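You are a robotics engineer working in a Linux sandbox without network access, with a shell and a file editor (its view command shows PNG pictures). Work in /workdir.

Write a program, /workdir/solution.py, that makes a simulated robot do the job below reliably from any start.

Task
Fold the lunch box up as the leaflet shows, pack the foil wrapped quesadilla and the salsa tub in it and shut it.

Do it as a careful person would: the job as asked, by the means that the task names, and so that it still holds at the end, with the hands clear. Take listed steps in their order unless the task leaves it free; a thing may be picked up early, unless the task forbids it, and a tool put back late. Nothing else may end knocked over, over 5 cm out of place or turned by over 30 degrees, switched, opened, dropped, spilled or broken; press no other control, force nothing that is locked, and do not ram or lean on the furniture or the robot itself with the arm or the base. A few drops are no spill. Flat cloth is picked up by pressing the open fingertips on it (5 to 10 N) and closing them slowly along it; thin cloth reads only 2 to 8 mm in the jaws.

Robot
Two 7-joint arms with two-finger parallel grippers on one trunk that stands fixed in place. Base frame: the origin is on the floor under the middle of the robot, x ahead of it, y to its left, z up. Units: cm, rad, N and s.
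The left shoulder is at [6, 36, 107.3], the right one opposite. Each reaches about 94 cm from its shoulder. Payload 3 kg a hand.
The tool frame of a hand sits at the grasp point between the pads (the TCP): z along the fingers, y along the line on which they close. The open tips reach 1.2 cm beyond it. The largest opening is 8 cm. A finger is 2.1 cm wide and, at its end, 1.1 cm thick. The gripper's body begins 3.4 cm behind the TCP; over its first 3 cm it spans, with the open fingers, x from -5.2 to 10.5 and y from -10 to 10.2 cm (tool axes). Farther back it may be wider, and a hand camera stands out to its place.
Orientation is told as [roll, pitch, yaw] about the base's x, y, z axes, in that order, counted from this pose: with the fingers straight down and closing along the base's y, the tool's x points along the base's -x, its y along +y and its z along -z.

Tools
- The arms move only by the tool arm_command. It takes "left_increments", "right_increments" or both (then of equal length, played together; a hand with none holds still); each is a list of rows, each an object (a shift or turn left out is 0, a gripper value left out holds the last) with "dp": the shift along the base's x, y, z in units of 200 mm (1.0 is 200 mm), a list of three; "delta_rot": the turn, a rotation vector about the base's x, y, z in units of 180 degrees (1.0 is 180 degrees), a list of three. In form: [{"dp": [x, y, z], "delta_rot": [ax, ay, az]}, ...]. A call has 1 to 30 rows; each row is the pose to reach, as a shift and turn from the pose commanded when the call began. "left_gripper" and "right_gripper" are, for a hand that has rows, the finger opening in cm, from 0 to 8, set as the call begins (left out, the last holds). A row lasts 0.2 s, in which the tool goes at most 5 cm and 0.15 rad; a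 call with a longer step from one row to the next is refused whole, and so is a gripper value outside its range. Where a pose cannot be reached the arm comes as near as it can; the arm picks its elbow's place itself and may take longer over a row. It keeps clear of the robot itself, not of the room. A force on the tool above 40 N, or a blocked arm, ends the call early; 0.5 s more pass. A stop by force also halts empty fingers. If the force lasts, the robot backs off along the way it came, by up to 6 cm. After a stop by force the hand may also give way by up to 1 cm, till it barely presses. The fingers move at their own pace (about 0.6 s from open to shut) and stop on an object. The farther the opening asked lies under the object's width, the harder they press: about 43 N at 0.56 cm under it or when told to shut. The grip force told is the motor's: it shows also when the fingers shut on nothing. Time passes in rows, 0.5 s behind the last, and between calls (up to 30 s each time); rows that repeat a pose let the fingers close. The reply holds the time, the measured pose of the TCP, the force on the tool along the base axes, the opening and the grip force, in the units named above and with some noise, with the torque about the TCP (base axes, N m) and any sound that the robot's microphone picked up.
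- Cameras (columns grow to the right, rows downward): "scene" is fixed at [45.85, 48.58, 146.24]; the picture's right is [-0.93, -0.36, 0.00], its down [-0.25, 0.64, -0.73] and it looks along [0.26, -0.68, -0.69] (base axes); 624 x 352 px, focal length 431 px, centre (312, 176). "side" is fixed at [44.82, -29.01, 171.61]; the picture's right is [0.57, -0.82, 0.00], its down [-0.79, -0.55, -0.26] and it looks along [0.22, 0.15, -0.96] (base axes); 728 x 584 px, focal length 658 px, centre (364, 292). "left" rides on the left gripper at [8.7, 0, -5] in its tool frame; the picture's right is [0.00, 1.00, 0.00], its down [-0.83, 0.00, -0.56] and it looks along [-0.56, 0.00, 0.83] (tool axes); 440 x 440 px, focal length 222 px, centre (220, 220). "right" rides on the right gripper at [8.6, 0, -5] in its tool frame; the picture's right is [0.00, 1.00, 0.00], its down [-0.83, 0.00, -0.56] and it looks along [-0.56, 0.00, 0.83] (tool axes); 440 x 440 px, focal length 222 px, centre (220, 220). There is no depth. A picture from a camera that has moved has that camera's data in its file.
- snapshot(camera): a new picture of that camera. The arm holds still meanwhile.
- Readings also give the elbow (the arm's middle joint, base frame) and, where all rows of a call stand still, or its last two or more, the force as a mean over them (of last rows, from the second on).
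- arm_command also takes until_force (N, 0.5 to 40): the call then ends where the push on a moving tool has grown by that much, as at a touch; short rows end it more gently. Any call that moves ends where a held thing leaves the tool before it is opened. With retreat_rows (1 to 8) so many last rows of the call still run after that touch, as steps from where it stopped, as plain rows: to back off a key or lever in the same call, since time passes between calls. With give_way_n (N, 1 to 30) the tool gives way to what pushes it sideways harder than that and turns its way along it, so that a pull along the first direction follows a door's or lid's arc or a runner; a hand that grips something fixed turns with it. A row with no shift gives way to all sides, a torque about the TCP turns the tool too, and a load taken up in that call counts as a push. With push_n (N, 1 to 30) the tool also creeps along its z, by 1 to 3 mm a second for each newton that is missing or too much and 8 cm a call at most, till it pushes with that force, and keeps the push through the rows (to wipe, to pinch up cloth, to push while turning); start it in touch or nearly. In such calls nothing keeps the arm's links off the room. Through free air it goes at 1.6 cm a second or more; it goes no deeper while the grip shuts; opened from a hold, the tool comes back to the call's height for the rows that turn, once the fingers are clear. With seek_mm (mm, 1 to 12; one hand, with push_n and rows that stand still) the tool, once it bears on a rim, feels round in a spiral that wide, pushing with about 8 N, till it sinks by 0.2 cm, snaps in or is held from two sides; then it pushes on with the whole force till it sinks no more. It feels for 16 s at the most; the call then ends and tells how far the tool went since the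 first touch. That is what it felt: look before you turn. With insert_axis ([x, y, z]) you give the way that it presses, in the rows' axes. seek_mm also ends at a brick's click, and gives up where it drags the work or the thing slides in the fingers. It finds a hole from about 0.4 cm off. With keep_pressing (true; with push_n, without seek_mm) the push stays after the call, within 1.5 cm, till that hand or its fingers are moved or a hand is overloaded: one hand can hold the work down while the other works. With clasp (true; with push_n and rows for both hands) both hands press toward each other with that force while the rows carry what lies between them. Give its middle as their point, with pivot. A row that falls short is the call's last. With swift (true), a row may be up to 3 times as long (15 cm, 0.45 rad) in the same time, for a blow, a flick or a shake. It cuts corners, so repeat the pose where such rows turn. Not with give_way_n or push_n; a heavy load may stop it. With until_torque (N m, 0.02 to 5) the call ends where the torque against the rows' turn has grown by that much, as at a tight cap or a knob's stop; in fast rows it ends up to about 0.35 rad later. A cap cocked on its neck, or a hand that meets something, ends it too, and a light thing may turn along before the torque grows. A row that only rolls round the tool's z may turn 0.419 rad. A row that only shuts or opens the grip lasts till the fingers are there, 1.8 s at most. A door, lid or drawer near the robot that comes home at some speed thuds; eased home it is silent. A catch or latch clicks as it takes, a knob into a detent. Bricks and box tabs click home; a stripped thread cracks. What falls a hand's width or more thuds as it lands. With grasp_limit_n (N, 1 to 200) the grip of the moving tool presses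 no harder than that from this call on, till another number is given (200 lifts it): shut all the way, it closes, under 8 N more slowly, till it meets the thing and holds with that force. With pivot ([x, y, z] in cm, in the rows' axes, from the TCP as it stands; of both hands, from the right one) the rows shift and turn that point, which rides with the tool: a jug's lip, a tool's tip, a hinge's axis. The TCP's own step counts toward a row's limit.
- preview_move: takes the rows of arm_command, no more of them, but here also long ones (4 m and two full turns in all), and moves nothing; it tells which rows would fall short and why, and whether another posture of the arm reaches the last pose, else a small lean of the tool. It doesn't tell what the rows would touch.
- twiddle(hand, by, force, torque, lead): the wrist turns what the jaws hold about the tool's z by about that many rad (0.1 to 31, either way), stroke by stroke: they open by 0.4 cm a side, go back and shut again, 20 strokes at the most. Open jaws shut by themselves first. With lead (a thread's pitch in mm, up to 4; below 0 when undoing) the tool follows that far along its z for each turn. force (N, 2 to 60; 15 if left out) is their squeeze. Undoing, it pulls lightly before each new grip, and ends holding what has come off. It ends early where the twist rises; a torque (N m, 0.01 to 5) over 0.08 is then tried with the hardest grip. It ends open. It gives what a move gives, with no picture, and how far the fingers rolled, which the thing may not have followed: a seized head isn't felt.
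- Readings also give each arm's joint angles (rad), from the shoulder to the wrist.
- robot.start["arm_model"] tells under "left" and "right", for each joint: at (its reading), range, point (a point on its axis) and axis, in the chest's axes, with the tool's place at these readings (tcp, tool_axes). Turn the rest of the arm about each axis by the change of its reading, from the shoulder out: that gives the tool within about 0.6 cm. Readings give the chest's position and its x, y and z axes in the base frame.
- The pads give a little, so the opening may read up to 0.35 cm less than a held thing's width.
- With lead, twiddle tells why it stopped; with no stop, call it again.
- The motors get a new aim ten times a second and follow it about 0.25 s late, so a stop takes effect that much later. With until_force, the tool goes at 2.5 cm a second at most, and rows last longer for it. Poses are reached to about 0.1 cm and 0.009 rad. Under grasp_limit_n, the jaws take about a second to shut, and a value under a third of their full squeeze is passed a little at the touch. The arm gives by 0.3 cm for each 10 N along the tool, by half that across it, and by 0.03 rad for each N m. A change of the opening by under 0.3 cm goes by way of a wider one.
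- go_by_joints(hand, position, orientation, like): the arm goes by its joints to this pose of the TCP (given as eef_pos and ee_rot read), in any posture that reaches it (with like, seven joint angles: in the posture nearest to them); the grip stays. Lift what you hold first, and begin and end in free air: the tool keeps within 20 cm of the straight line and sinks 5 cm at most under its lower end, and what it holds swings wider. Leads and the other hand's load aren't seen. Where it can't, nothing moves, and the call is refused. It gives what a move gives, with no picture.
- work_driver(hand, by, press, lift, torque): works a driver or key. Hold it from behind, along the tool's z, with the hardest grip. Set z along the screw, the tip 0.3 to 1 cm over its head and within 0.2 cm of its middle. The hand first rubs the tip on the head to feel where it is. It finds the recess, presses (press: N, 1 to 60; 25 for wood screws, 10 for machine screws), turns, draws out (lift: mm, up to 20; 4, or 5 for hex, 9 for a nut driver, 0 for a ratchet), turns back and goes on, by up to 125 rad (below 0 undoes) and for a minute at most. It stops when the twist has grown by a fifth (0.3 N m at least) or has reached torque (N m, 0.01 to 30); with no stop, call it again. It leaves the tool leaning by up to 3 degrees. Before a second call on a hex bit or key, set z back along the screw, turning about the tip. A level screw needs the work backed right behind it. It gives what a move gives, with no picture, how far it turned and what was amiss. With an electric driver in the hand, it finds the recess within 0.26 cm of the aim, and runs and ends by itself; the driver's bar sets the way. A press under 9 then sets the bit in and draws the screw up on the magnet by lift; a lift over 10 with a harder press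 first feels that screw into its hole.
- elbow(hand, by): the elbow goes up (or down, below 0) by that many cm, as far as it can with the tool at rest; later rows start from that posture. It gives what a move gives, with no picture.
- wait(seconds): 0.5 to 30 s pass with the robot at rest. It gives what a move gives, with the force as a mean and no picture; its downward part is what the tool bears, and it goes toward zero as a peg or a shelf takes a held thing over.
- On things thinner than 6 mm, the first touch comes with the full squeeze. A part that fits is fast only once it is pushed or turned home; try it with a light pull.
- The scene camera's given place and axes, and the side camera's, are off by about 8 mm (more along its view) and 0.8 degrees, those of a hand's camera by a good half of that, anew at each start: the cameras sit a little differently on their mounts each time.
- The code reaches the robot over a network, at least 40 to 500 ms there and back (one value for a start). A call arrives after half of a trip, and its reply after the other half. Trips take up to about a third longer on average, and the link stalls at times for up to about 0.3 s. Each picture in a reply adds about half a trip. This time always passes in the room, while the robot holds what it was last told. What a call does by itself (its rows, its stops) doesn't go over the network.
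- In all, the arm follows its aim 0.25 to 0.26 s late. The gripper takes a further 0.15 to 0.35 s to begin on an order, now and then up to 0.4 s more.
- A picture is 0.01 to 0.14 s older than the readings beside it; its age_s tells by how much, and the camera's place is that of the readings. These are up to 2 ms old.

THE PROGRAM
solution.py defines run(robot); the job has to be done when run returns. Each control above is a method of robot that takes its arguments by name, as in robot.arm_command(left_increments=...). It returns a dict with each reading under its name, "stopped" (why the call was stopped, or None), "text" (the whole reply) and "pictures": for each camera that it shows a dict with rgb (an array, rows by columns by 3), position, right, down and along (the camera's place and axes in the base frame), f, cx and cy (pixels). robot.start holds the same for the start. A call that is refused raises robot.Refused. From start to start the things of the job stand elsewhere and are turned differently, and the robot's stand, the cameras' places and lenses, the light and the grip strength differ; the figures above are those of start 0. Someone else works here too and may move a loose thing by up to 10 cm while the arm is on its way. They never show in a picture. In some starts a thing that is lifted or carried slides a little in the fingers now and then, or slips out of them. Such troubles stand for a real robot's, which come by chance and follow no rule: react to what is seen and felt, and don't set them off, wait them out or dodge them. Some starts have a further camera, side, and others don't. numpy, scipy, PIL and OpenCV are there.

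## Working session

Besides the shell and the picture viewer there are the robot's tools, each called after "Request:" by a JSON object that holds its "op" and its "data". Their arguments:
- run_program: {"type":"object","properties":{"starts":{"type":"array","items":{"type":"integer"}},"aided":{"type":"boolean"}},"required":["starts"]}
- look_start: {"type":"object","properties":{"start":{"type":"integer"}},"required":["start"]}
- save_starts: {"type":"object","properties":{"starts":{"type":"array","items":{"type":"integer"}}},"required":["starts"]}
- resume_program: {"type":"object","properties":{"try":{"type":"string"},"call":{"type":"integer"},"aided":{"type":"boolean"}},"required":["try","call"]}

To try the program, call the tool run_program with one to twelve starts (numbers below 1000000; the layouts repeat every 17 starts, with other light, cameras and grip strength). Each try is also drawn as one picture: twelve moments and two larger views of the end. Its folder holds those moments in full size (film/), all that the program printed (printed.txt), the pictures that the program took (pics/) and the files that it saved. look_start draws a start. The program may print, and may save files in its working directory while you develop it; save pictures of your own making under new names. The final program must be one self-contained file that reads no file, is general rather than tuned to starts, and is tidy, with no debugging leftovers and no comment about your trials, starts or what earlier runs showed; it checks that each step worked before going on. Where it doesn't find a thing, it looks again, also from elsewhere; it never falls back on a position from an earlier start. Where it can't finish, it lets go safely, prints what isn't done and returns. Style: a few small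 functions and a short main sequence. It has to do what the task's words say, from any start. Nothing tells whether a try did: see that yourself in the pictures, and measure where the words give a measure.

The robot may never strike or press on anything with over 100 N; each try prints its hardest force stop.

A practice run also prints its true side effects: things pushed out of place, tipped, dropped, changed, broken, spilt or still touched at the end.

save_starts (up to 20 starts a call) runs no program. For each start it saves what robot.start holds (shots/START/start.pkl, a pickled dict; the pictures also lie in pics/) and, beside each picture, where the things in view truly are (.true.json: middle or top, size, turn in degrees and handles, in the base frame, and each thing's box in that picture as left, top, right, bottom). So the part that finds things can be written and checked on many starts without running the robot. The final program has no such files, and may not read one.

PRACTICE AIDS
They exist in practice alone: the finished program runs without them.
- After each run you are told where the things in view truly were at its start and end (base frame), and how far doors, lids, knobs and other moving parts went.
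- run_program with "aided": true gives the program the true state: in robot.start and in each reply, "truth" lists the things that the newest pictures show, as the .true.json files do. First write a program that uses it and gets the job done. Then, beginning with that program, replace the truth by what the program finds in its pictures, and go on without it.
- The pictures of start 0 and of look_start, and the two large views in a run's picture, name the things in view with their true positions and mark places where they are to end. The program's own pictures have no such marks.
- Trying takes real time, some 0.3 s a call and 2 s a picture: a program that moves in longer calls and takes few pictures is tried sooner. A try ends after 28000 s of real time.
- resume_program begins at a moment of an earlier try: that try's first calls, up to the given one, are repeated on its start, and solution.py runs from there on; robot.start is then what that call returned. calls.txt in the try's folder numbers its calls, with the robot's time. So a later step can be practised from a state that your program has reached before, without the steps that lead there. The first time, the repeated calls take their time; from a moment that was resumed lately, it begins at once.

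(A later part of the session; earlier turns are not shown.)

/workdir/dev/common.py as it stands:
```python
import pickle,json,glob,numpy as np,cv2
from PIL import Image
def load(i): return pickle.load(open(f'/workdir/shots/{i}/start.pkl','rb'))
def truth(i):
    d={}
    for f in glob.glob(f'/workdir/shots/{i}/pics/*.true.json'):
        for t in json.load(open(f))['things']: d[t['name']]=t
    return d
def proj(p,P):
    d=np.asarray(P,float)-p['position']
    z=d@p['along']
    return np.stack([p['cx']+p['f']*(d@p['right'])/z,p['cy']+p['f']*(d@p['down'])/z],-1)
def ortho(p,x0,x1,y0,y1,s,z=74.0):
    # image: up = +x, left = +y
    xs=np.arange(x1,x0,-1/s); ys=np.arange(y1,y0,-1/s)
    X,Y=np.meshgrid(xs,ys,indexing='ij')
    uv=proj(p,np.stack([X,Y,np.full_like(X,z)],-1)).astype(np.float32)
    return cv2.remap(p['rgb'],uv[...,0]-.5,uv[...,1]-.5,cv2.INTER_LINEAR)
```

View /tmp/l0.png

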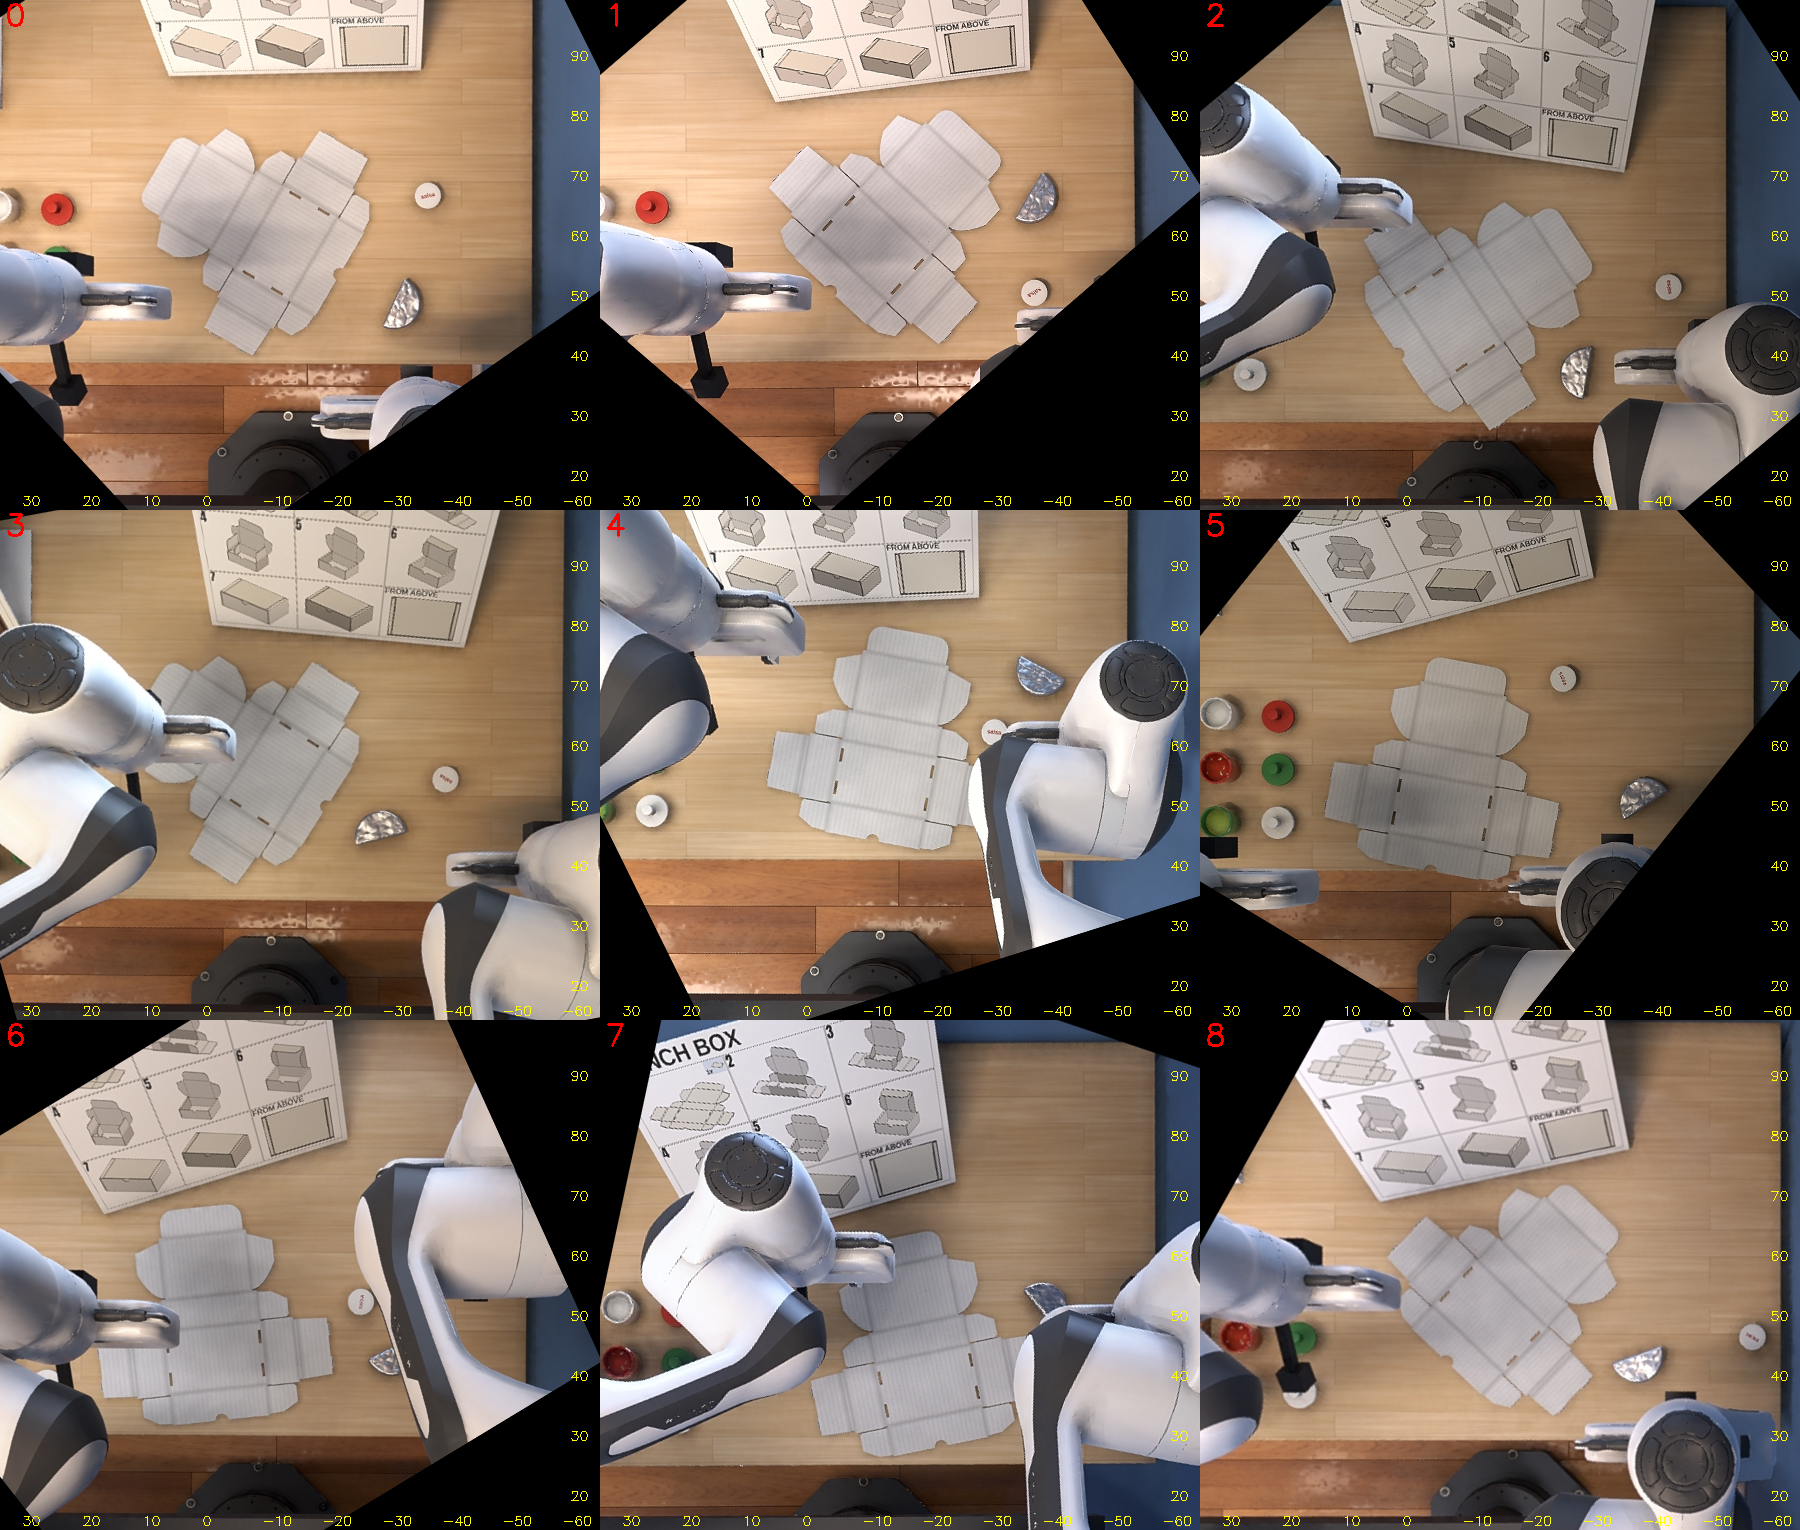

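View /tmp/l1.png

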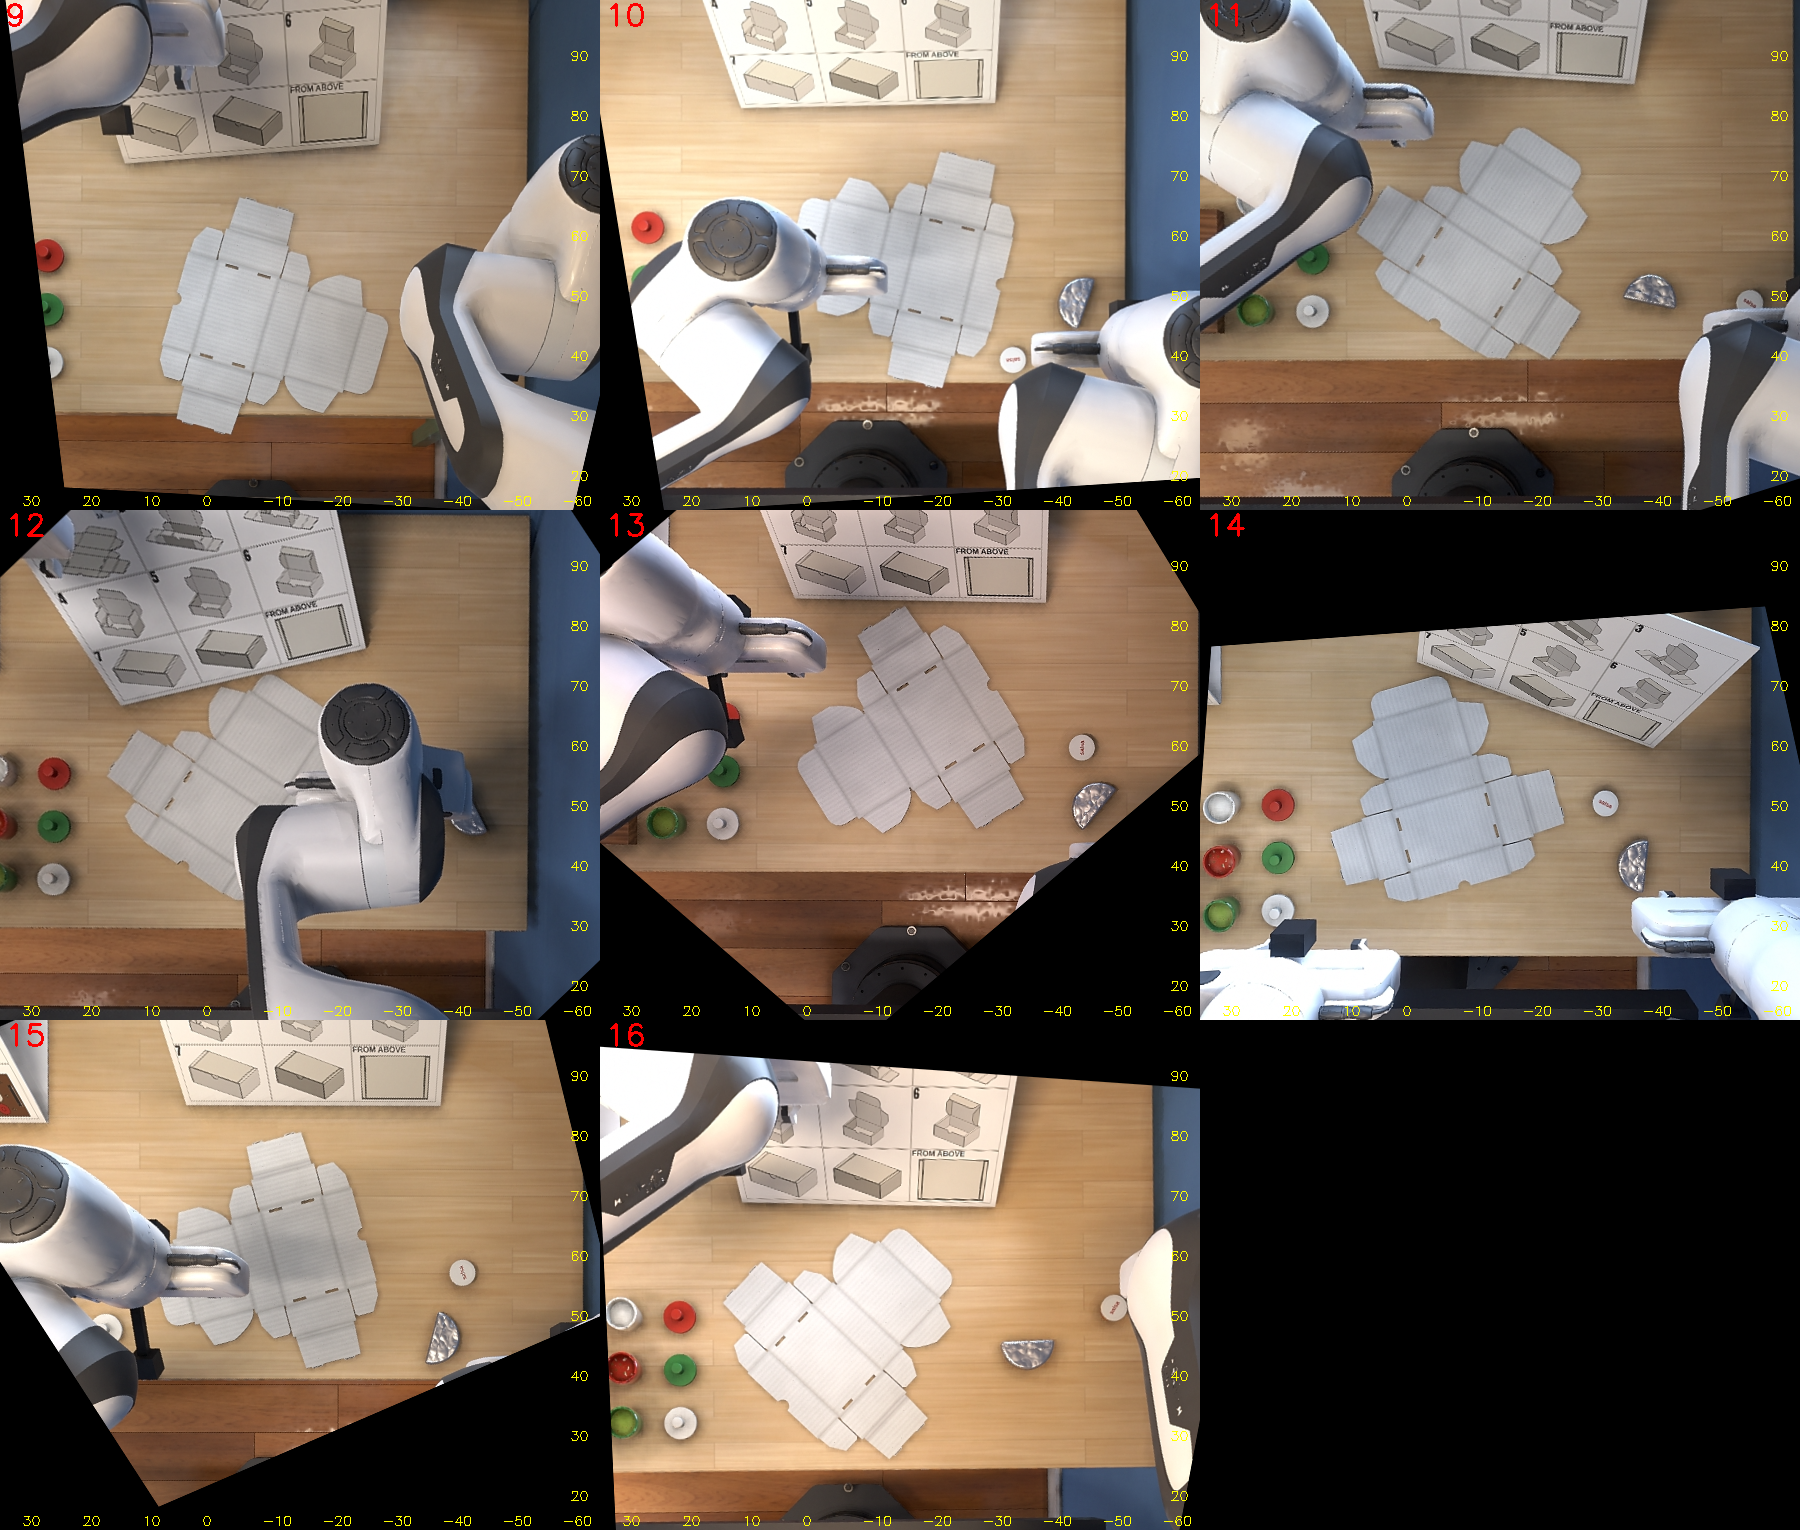

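```bash
cd /workdir; pip list 2>/dev/null | head -30; cat > dev/outline.py <<'E'
import sys; sys.path.insert(0,'/workdir/dev')
from common import *
def boxortho(p,c,yaw,s=25,z=74.3):
    us=np.arange(-21,21,1/s); vs=np.arange(27,-13,-1/s)
    U,V=np.meshgrid(us,vs)
    a=np.radians(yaw)
    P=np.stack([c[0]+U*np.cos(a)-V*np.sin(a),c[1]+U*np.sin(a)+V*np.cos(a),np.full_like(U,z)],-1)
    uv=proj(p,P).astype(np.float32)
    return cv2.remap(p['rgb'],uv[...,0]-.5,uv[...,1]-.5,cv2.INTER_CUBIC)
if __name__=='__main__':
    for i in range(17):
        T=truth(i); b=T['lunch box']; c=np.array(b['centre'][:2])
        ax=[t['axis'] for n,t in T.items() if 'axis' in t]
        a=np.radians(b['yaw']); M=np.array([[np.cos(a),np.sin(a)],[-np.sin(a),np.cos(a)]])
        if i in (0,1,4,13):
          for n,t in T.items():
            if 'pivot' in t: print(i,n,(M@(np.array(t['pivot'][:2])-c)).round(2),(M@(np.array(t['centre'][:2])-c)).round(2),t['shut_open'])
    i=5;T=truth(i); b=T['lunch box']
    im=boxortho(load(i)['pictures']['side'],b['centre'],b['yaw']).copy()
    Image.fromarray(im).save('/tmp/a.png')
E
python3 dev/outline.py; python3 -c "
from PIL import Image
import pickle
s=pickle.load(open('/workdir/shots/14/start.pkl','rb'))
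ims=[Image.fromarray(s['pictures'][k]['rgb']) for k in ('left','right','scene')]
o=Image.new('RGB',(1504,440)); o.paste(ims[0],(0,0)); o.paste(ims[1],(440,0)); o.paste(ims[2],(880,0)); o.save('/tmp/b.png')"
```

```text
0 lunch box left back ear [-8.    7.85] [-10.32   7.67] [90.0, 0.0]
0 lunch box left inner wall [-14.12   0.05] [-1.662e+01 -1.000e-02] [90.0, 0.0]
0 lunch box left wall top [-13.4   0. ] [-13.84  -0.02] [90.0, 0.0]
0 lunch box left outer wall [-8.34  0.04] [-10.93  -0.07] [90.0, 0.0]
0 lunch box left lid wing [-7.19 15.25] [-9.   15.59] [90.0, 0.0]
0 lunch box left front ear [-8.04 -7.87] [-10.34  -7.7 ] [90.0, 0.0]
0 lunch box back wall [0.  5.2] [0.03 7.75] [90.0, 0.0]
0 lunch box lid [ 0.05 10.31] [ 0.02 15.37] [90.0, 0.0]
0 lunch box tuck flap [ 0.07 20.48] [ 0.07 22.67] [90.0, 0.0]
0 lunch box front wall [-0.04 -5.33] [-0.03 -7.75] [90.0, 0.0]
1 lunch box front wall [-0.04 -5.23] [-0.06 -7.71] [90.0, 0.0]
1 lunch box right front ear [ 8.   -7.85] [10.28 -7.65] [90.0, 0.0]
1 lunch box left front ear [-8.05 -7.78] [-10.31  -7.56] [90.0, 0.0]
1 lunch box right outer wall [ 8.35 -0.01] [10.9   0.04] [90.0, 0.0]
1 lunch box left outer wall [-8.28  0.08] [-10.89   0.1 ] [90.0, 0.0]
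1 lunch box right wall top [13.44 -0.04] [1.38e+01 1.00e-02] [90.0, 0.0]
1 lunch box right inner wall [14.08  0.  ] [ 1.656e+01 -1.000e-02] [90.0, 0.0]
1 lunch box left wall top [-13.44   0.04] [-13.79   0.13] [90.0, 0.0]
1 lunch box back wall [-0.03  5.31] [0.06 7.85] [90.0, 0.0]
1 lunch box left inner wall [-14.15   0.07] [-16.62   0.09] [90.0, 0.0]
1 lunch box right back ear [7.99 7.86] [10.32  7.71] [90.0, 0.0]
1 lunch box right lid wing [ 7.25 15.24] [ 9.11 15.6 ] [90.0, 0.0]
4 lunch box right inner wall [14.04 -0.16] [16.57 -0.12] [90.0, 0.0]
4 lunch box right wall top [13.43 -0.17] [13.73 -0.12] [90.0, 0.0]
4 lunch box right outer wall [ 8.34 -0.05] [10.88 -0.11] [90.0, 0.0]
4 lunch box right back ear [8.06 7.82] [10.35  7.51] [90.0, 0.0]
4 lunch box right front ear [ 7.9  -7.95] [10.2  -7.75] [90.0, 0.0]
4 lunch box left back ear [-8.    7.93] [-10.2    7.75] [90.0, 0.0]
4 lunch box right lid wing [ 7.27 15.19] [ 9.16 15.43] [90.0, 0.0]
4 lunch box left wall top [-13.42   0.07] [-13.83   0.1 ] [90.0, 0.0]
4 lunch box left inner wall [-14.12   0.05] [-16.67   0.11] [90.0, 0.0]
4 lunch box left outer wall [-8.34  0.05] [-10.88   0.11] [90.0, 0.0]
4 lunch box left lid wing [-7.07 15.31] [-8.94 15.58] [90.0, 0.0]
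4 lunch box left front ear [-8.06 -7.82] [-10.34  -7.61] [90.0, 0.0]
13 lunch box right lid wing [ 7.29 15.25] [ 9.11 15.53] [90.0, 0.0]
13 lunch box right back ear [7.98 7.87] [10.34  7.69] [90.0, 0.0]
13 lunch box lid [ 0.08 10.32] [ 0.07 15.4 ] [90.0, 0.0]
13 lunch box tuck flap [ 0.06 20.48] [ 0.05 22.73] [90.0, 0.0]
13 lunch box back wall [0.01 5.3 ] [0.07 7.85] [90.0, 0.0]
13 lunch box right outer wall [ 8.35 -0.03] [ 1.096e+01 -1.000e-02] [90.0, 0.0]
13 lunch box right wall top [13.43 -0.02] [ 1.379e+01 -1.000e-02] [90.0, 0.0]
13 lunch box right inner wall [14.15  0.  ] [ 1.662e+01 -1.000e-02] [90.0, 0.0]
13 lunch box left lid wing [-7.17 15.33] [-8.98 15.63] [90.0, 0.0]
13 lunch box left back ear [-7.92  7.9 ] [-10.19   7.66] [90.0, 0.0]
```

View /tmp/b.png

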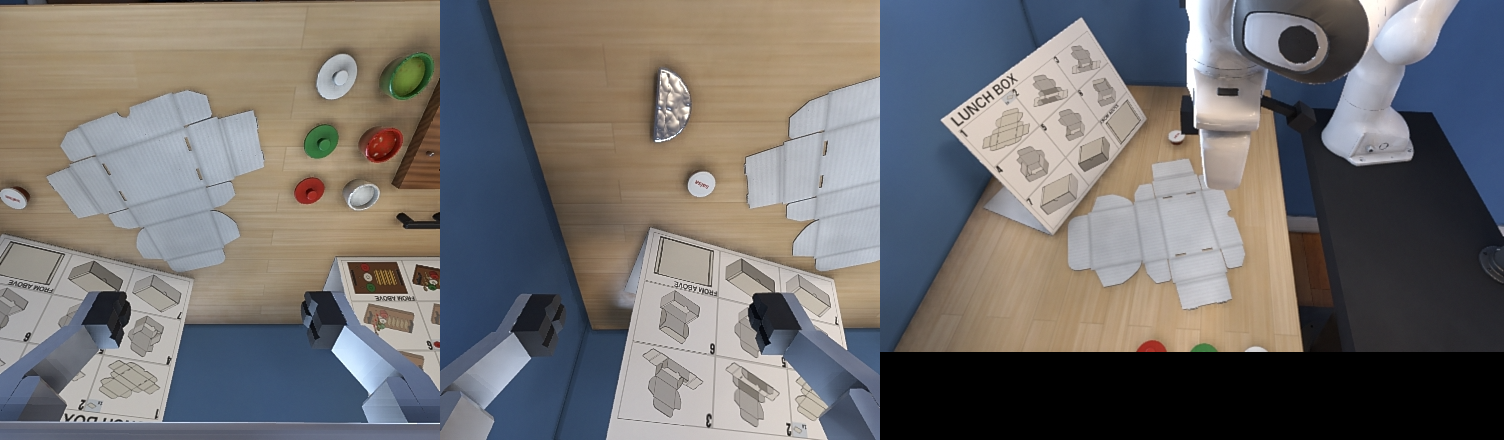

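```bash
cd /workdir; cat > dev/lib.py <<'E'
import numpy as np, cv2, pickle
from scipy.spatial.transform import Rotation as Rot
np.set_printoptions(precision=2, suppress=True, linewidth=200)
DOWN = np.diag([-1., 1., -1.])
def rot(axis, deg):
    a = np.asarray(axis, float); return Rot.from_rotvec(a/np.linalg.norm(a)*np.radians(deg)).as_matrix()
X, Y, Z = np.eye(3)
class Rig:
    def __init__(s, robot):
        s.robot = robot; s.r = robot.start; s.cmd = {}; s.n = 0; s.truth = {}
        for h in ('left', 'right'): s.cmd[h] = s.meas(h)
        s.note(s.r)
    def note(s, r):
        t = r.get('truth')
        if t:
            if isinstance(t, dict): t = t.get('things', t)
            for x in t: s.truth[x['name']] = x
    def meas(s, h):
        return np.array(s.r[h+'_eef_pos'], float), Rot.from_euler('xyz', s.r[h+'_ee_rot']).as_matrix() @ DOWN
    def force(s, h): return np.array(s.r[h+'_contact_force'])
    def rows(s, paths, step=4.5, turn=0.14):
        hands = list(paths); n = max(len(p) for p in paths.values())
        cur = {h: s.cmd[h] for h in hands}; out = {h: [] for h in hands}
        for i in range(n):
            nxt = {h: paths[h][min(i, len(paths[h])-1)] for h in hands}
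            rv = {h: Rot.from_matrix(nxt[h][1] @ cur[h][1].T).as_rotvec() for h in hands}
            k = int(np.ceil(max(1, *[max(np.linalg.norm(nxt[h][0]-cur[h][0])/step, np.linalg.norm(rv[h])/turn) for h in hands])))
            for j in range(1, k+1):
                for h in hands:
                    out[h].append((cur[h][0]+(nxt[h][0]-cur[h][0])*j/k, Rot.from_rotvec(rv[h]*j/k).as_matrix() @ cur[h][1]))
            cur = nxt
        return out
    def move(s, left=None, right=None, step=4.5, turn=0.14, grip=None, **kw):
        paths = {h: ([p] if isinstance(p, tuple) else p) for h, p in (('left', left), ('right', right)) if p is not None}
        rows = s.rows(paths, step, turn); n = len(next(iter(rows.values())))
        for i in range(0, n, 30):
            a = dict(kw)
            for h in rows:
                p0, R0 = s.cmd[h]
                a[h+'_increments'] = [dict(dp=((p-p0)/20).tolist(), delta_rot=(Rot.from_matrix(R @ R0.T).as_rotvec()/np.pi).tolist()) for p, R in rows[h][i:i+30]]
                if grip is not None and i == 0:
                    g = grip.get(h) if isinstance(grip, dict) else grip
                    if g is not None: a[h+'_gripper'] = g
            s.r = s.robot.arm_command(**a); s.n += 1; s.note(s.r)
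            for h in rows: s.cmd[h] = rows[h][i:i+30][-1]
            if s.r['stopped'] or 'push_n' in kw or 'give_way_n' in kw:
                for h in rows: s.cmd[h] = s.meas(h)
            if s.r['stopped']:
                print('   STOP', s.r['stopped']); return False
        return True
    def log(s, tag=''):
        o = f'[{s.n}] {tag}:'
        for h in ('left', 'right'):
            p, R = s.meas(h)
            e = np.degrees(np.linalg.norm(Rot.from_matrix(R @ s.cmd[h][1].T).as_rotvec()))
            o += f' {h[0]} p{p} e{p-s.cmd[h][0]} {e:.1f} F{s.force(h)} g{s.r[h+"_finger_gap"]}'
        print(o)
    def snap(s, cam, name=None):
        r = s.robot.snapshot(camera=cam); s.n += 1; s.note(r); p = r['pictures'][cam]
        if name: pickle.dump(p, open(name+'.pkl', 'wb'))
        return p
    def angles(s):
        print('   ', {n[10:]: t['now'] for n, t in s.truth.items() if 'now' in t and abs(t['now']) > 0.4}, {k: s.truth['lunch box'][k] for k in ('centre', 'yaw', 'tilt')})
E
cat > dev/e1.py <<'E'
def run(robot):
    g = Rig(robot)
    print(type(robot.start.get('truth')), list(robot.start))
    g.move(left=(np.array([56,2,93.]), DOWN), right=(np.array([50,-35,100.]), DOWN), grip=0)
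    print(g.r['text']); print(list(g.r), list(g.r['pictures']))
    g.snap('left','a0')
    g.move(left=(np.array([66,-6,93.]), DOWN)); g.snap('left','a1')
    # right camera looks at the left hand
    g.move(left=(np.array([52,0,86.]), DOWN), right=(np.array([52,-17,84.]), rot(X,35)@rot(Z,90)@DOWN))
    g.log('look'); g.snap('right','a2')
    g.move(left=(np.array([52,0,86.]), rot(Z,-60)@DOWN)); g.snap('right','a3')
    g.move(left=(np.array([52,0,86.]), rot(Z,60)@DOWN)); g.snap('right','a4')
    g.move(left=(np.array([52,0,86.]), rot(Z,90)@DOWN)); g.snap('right','a5'); g.log()
    g.move(left=(np.array([50,-5,78.]), DOWN), right=(np.array([50,-35,95.]), DOWN)); g.log()
    g.move(left=(np.array([50,-5,74.]), DOWN), until_force=3, step=0.3); g.log('touch'); print(g.r['text'])
    p,R=g.cmd['left']
    g.move(left=[(p,R)]*3); g.log('hold')
    g.move(left=(p+[3,0,0],R),step=1); g.log('drag'); g.snap('side'); g.angles()
    g.move(left=(p+[3,0,0],rot(Z,10)@R),step=1); g.log('twist'); g.snap('side'); g.angles()
    g.move(left=(p+[3,0,10],R))
E
cat > mk.sh <<'E'
#!/bin/bash
cd /workdir; cat dev/lib.py "$@" > solution.py; python3 -m py_compile solution.py
E
chmod +x mk.sh; ./mk.sh dev/e1.py
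```

```text
(no output)
```

Request:
{"op": "run_program", "data": {"starts": [5], "aided": true}}

```text
start 5: the program ran to its end; ended at 24 s after 20 calls; force stops 0; side effects: none; picture: runs/002_start5/film.png
truly, at the start (base frame, cm): lunch box middle [50.2, -5.8, 74.1], turned -100.0 degrees; foil wrapped quesadilla middle [52.9, -38.5, 74.8], turned -56.0 degrees; lunch box inside top [50.6, -5.8, 74.3], turned -100.0 degrees; salsa tub middle [71.7, -26.1, 75.0], turned -157.0 degrees; lunch box left front ear middle [44.5, 5.7, 74.1], turned to -0.0 degrees (shut 90.0, open 0.0); lunch box front wall middle [42.5, -4.4, 74.1], turned to 0.0 degrees (shut 90.0, open 0.0); lunch box left outer wall middle [52.1, 5.0, 74.1], turned to -0.0 degrees (shut 90.0, open 0.0); lunch box left wall top middle [52.6, 7.8, 74.1], turned to 0.0 degrees (shut 90.0, open 0.0); lunch box left inner wall middle [53.1, 10.6, 74.1], turned to 0.0 degrees (shut 90.0, open 0.0); white lid middle [48.0, 21.2, 75.2], turned 90.0 degrees; lunch box right inner wall middle [47.2, -22.1, 74.1], turned to 0.0 degrees (shut 90.0, open 0.0); lunch box right wall top middle [47.7, -19.3, 74.1], turned to 0.0 degrees (shut 90.0, open 0.0); lunch box left back ear middle [59.6, 3.0, 74.1], turned to 0.0 degrees (shut 90.0, open 0.0); lunch box right front ear middle [40.8, -14.5, 74.1], turned to -0.0 degrees (shut 90.0, open 0.0); green lid middle [56.8, 21.2, 75.2], turned 90.0 degrees; lunch box right outer wall middle [48.3, -16.5, 74.1], turned to -0.0 degrees (shut 90.0, open 0.0)
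truly, at the end (base frame, cm): lunch box middle [50.4, -5.8, 74.1], turned -100.0 degrees; foil wrapped quesadilla middle [52.9, -38.5, 74.8], turned -56.0 degrees; lunch box inside top [50.8, -5.9, 74.3], turned -100.0 degrees; salsa tub middle [71.7, -26.1, 75.0], turned -157.0 degrees; lunch box back wall middle [58.1, -7.2, 74.2], turned to 0.0 degrees (shut 90.0, open 0.0); lunch box left outer wall middle [52.3, 4.9, 74.2], turned to 0.0 degrees (shut 90.0, open 0.0); lunch box front wall middle [42.7, -4.4, 74.2], turned to 0.0 degrees (shut 90.0, open 0.0); lunch box left back ear middle [59.8, 2.9, 74.2], turned to 0.0 degrees (shut 90.0, open 0.0); lunch box right outer wall middle [48.4, -16.5, 74.2], turned to 0.0 degrees (shut 90.0, open 0.0); lunch box left wall top middle [52.8, 7.8, 74.2], turned to -0.0 degrees (shut 90.0, open 0.0); lunch box right back ear middle [56.1, -17.3, 74.2], turned to 0.0 degrees (shut 90.0, open 0.0); lunch box lid middle [65.6, -8.6, 74.2], turned to -0.0 degrees (shut 90.0, open 0.0); lunch box left front ear middle [44.7, 5.7, 74.2], turned to 0.0 degrees (shut 90.0, open 0.0); lunch box left lid wing middle [67.3, 0.3, 74.2], turned to -0.0 degrees (shut 90.0, open 0.0); lunch box right wall top middle [47.9, -19.4, 74.2], turned to -0.0 degrees (shut 90.0, open 0.0); lunch box right front ear middle [41.0, -14.5, 74.2], turned to 0.0 degrees (shut 90.0, open 0.0)
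truly, parts that move: lunch box left front ear turns from 90 (shut) to 0 (open) degrees: -0 at the start, -0 to -0 on the way, 0 at the end; lunch box front wall turns from 90 (shut) to 0 (open) degrees: 0 at the start, 0 to 0 on the way, 0 at the end; lunch box left outer wall turns from 90 (shut) to 0 (open) degrees: -0 at the start, -0 to -0 on the way, 0 at the end; lunch box left wall top turns from 90 (shut) to 0 (open) degrees: 0 at the start, 0 to 0 on the way, -0 at the end; lunch box left inner wall turns from 90 (shut) to 0 (open) degrees: 0 at the start, 0 to 0 on the way, -0 at the end; lunch box right inner wall turns from 90 (shut) to 0 (open) degrees: 0 at the start, 0 to 0 on the way, 0 at the end; lunch box right wall top turns from 90 (shut) to 0 (open) degrees: 0 at the start, 0 to 0 on the way, -0 at the end; lunch box left back ear turns from 90 (shut) to 0 (open) degrees: 0 at the start, 0 to 0 on the way, 0 at the end
right_joint angles', 'right_elbow', "left joints allow a turn about the tool's z of", "right joints allow a turn about the tool's z of", 'chest position', 'chest axes', 'truth', 'pictures'] []
[5] look: l p[51.89  0.04 86.01] e[-0.11  0.04  0.01] 0.2 F[0.3 0.  0.4] g0.01 r p[ 51.94 -16.98  83.98] e[-0.06  0.02 -0.02] 0.2 F[ 0.3 -0.1 -0.7] g0.0
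[12] : l p[51.98 -0.02 86.02] e[-0.02 -0.02  0.02] 0.2 F[-0.3  0.2 -0.1] g0.01 r p[ 51.95 -17.04  83.96] e[-0.05 -0.04 -0.04] 0.1 F[0.5 0.5 0.8] g0.0
[13] : l p[49.97 -5.   78.01] e[-0.03  0.    0.01] 0.1 F[ 0.2 -0.3 -0.1] g0.01 r p[ 49.96 -35.11  94.97] e[-0.04 -0.11 -0.03] 0.4 F[-0.5 -0.4 -0.5] g0.0
   STOP stopped in row 11 (left hand): the force on the tool changed by as much as was asked; the commanded pose now lies on the row's line, as far along as the tool got
[14] touch: l p[49.97 -5.02 75.51] e[0. 0. 0.] 0.0 F[-0.5  0.4  0.4] g0.01 r p[ 49.95 -35.11  94.97] e[-0.05 -0.11 -0.03] 0.4 F[-0.8  0.6 -0.1] g0.0
time_s: 19.3
left_eef_pos: [49.97, -5.02, 75.51]
left_ee_rot: [0.0, 0.0, 0.001]
left_contact_force: [-0.5, 0.4, 0.4]
left_wrist_torque: [-0.01, 0.01, 0.01]
left_finger_gap: 0.01
left_grasp_force: 20.8
left_joint angles: [0.742, 0.686, 0.009, 1.979, -0.01, 0.476, 0.759]
left_elbow: [25.34, 18.16, 126.52]
right_eef_pos: [49.95, -35.11, 94.97]
right_ee_rot: [0.0, -0.007, 0.0]
right_contact_force: [-0.8, 0.6, -0.1]
right_wrist_torque: [0.0, -0.01, 0.02]
right_finger_gap: 0.0
right_grasp_force: 20.7
right_joint angles: [0.126, -0.133, -0.106, 2.576, -0.021, 0.693, 0.037]
right_elbow: [9.94, -36.22, 139.71]
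left joints allow a turn about the tool's z of: [5.061, -1.92]
chest position: [0.0, -0.01, 107.32]
chest axes: [[1.0, 0.0, 0.0], [0.0, 1.0, 0.0], [0.0, 0.0, 1.0]]
stopped in row 11 (left hand): the force on the tool changed by as much as was asked; the commanded pose now lies on the row's line, as far along as the tool got
[15] hold: l p[49.99 -5.02 75.51] e[0.02 0.   0.  ] 0.0 F[-0.1  0.4  0.6] g0.01 r p[ 49.95 -35.1   94.97] e[-0.05 -0.1  -0.03] 0.4 F[ 0.  -0.5  0.8] g0.0
[16] drag: l p[52.98 -5.   75.5 ] e[ 0.01  0.02 -0.01] 0.0 F[-1.7  1.5  4.3] g0.01 r p[ 49.94 -35.11  94.98] e[-0.06 -0.11 -0.02] 0.4 F[ 0.  -0.1  0.5] g0.0
    {} {'centre': [50.4, -5.8, 74.1], 'yaw': -100.0, 'tilt': 0}
[18] twist: l p[53.06 -4.96 75.5 ] e[ 0.09  0.06 -0.01] 0.3 F[-1.2  1.3  3.3] g0.01 r p[ 49.94 -35.1   94.98] e[-0.06 -0.1  -0.02] 0.4 F[-0.4 -0.3 -0.3] g0.0
    {} {'centre': [50.4, -5.8, 74.1], 'yaw': -100.0, 'tilt': 0}
```

```bash
cd /workdir; ls -R runs/002_start5 | head -60; head -c 1500 runs/002_start5/printed.txt | head -3; cat runs/002_start5/calls.txt | cut -c1-150 | head; python3 -c "
import pickle,glob
from PIL import Image
fs=sorted(glob.glob('runs/002_start5/**/a?.pkl',recursive=True)); print(fs)
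o=Image.new('RGB',(1760,1760))
for i,f in enumerate(fs[2:]): o.paste(Image.fromarray(pickle.load(open(f,'rb'))['rgb']).resize((880,880),Image.LANCZOS),(880*(i%2),880*(i//2)))
o.save('/tmp/a.png')"
```

```text
runs/002_start5:
a0.pkl
a1.pkl
a2.pkl
a3.pkl
a4.pkl
a5.pkl
calls.txt
film
film.png
pics
printed.txt
solution.py

runs/002_start5/film:
00_0s.png
01_0s.png
02_6s.png
03_6s.png
04_6s.png
05_12s.png
06_12s.png
07_19s.png
08_19s.png
09_19s.png
10_24s.png
11_24s.png

runs/002_start5/pics:
000_left.json
000_left.png
000_right.json
000_right.png
000_scene.json
000_scene.png
000_side.json
000_side.png
002_left.json
002_left.png
004_left.json
004_left.png
007_right.json
007_right.png
009_right.json
009_right.png
012_right.json
012_right.png
014_right.json
014_right.png
020_side.json
020_side.png
022_side.json
022_side.png
<class 'list'> ['stopped', 'text', 'time_s', 'left_eef_pos', 'left_ee_rot', 'left_contact_force', 'left_wrist_torque', 'left_finger_gap', 'left_grasp_force', 'left_joint angles', 'left_elbow', 'right_eef_pos', 'right_ee_rot', 'right_contact_force', 'right_wrist_torque', 'right_finger_gap', 'right_grasp_force', 'right_joint angles', 'right_elbow', 'chest position', 'chest axes', 'truth', 'pictures', 'arm_model']
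time_s: 1.6
left_eef_pos: [55.91, 1.9, 92.91]
1 1.6 s arm_command
2 1.7 s snapshot
3 2.9 s arm_command
4 3.0 s snapshot
5 6.0 s arm_command
6 6.0 s snapshot
7 8.2 s arm_command
8 8.2 s snapshot
9 11.8 s arm_command
10 11.9 s snapshot
['runs/002_start5/a0.pkl', 'runs/002_start5/a1.pkl', 'runs/002_start5/a2.pkl', 'runs/002_start5/a3.pkl', 'runs/002_start5/a4.pkl', 'runs/002_start5/a5.pkl']
```

View /tmp/a.png

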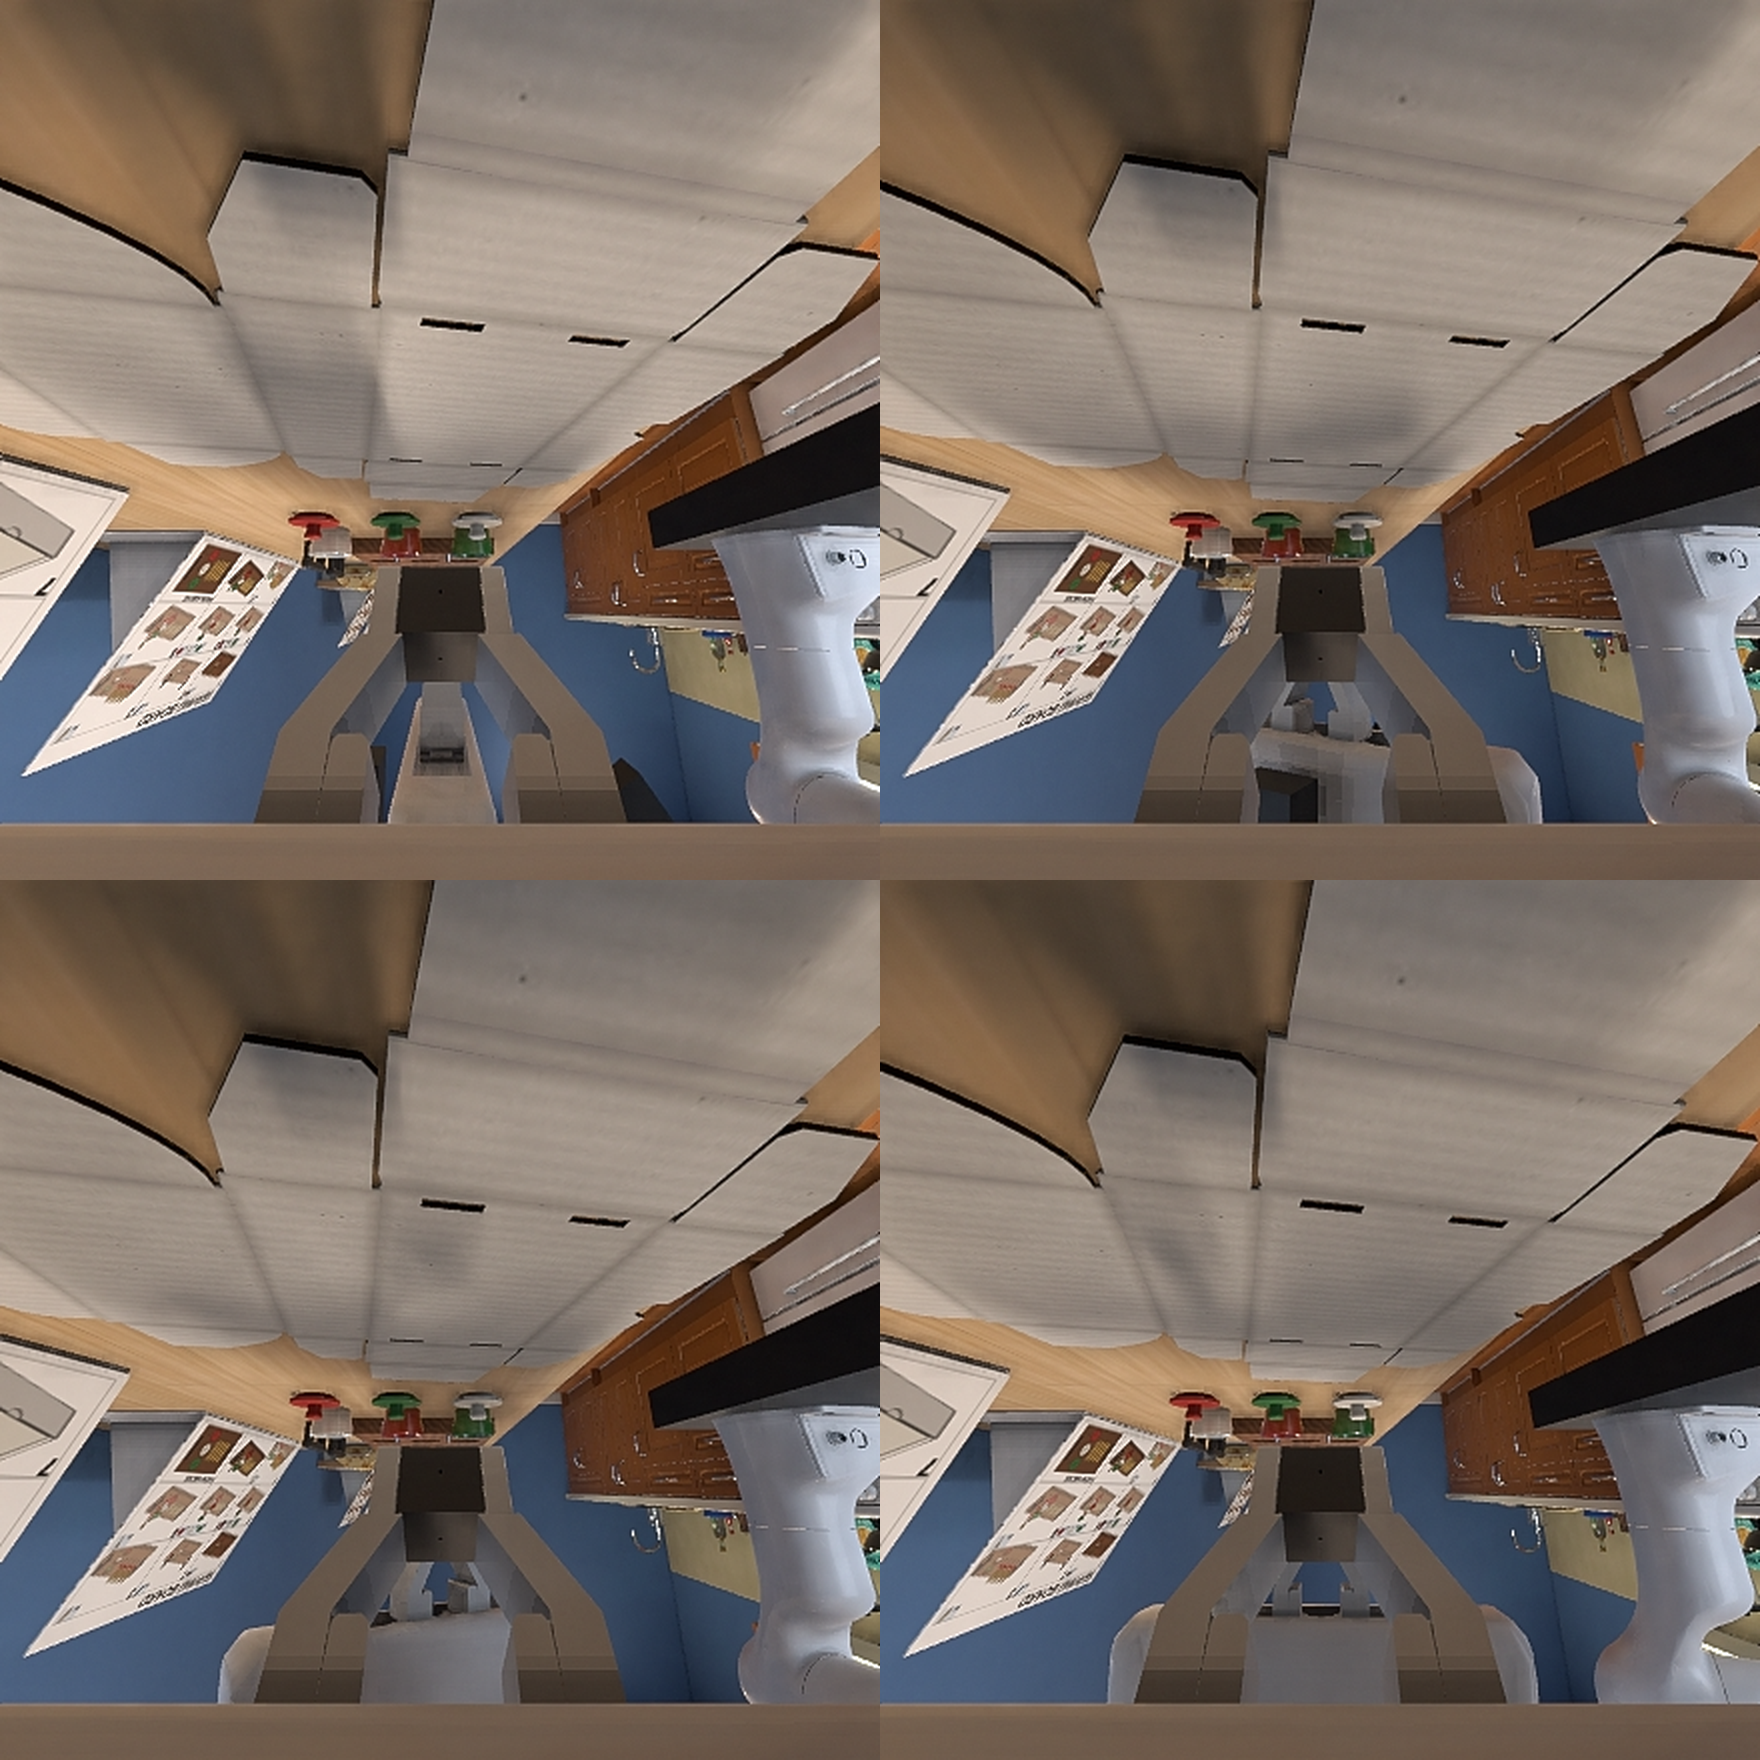

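```bash
cd /workdir; python3 -c "
import sys; sys.path.insert(0,'dev')
from outline import *
p=pickle.load(open('runs/002_start5/a0.pkl','rb'))
print(p['position'])
im=boxortho(p,[50.2,-5.8],-100,s=30).copy()
for u in range(-20,21,2): cv2.line(im,((u+21)*30,0),((u+21)*30,12),(255,0,0)); cv2.putText(im,str(u),((u+21)*30-8,26),0,.4,(255,0,0))
for v in range(-12,27,2): cv2.line(im,(0,(27-v)*30),(12,(27-v)*30),(255,0,0)); cv2.putText(im,str(v),(14,(27-v)*30+4),0,.4,(255,0,0))
Image.fromarray(im).save('/tmp/a.png')
print(Image.open('runs/002_start5/film.png').size, Image.open('runs/002_start5/film/05_12s.png').size)
"
```

```text
[47.3   1.88 98.16]
(1280, 1000) (640, 400)
```

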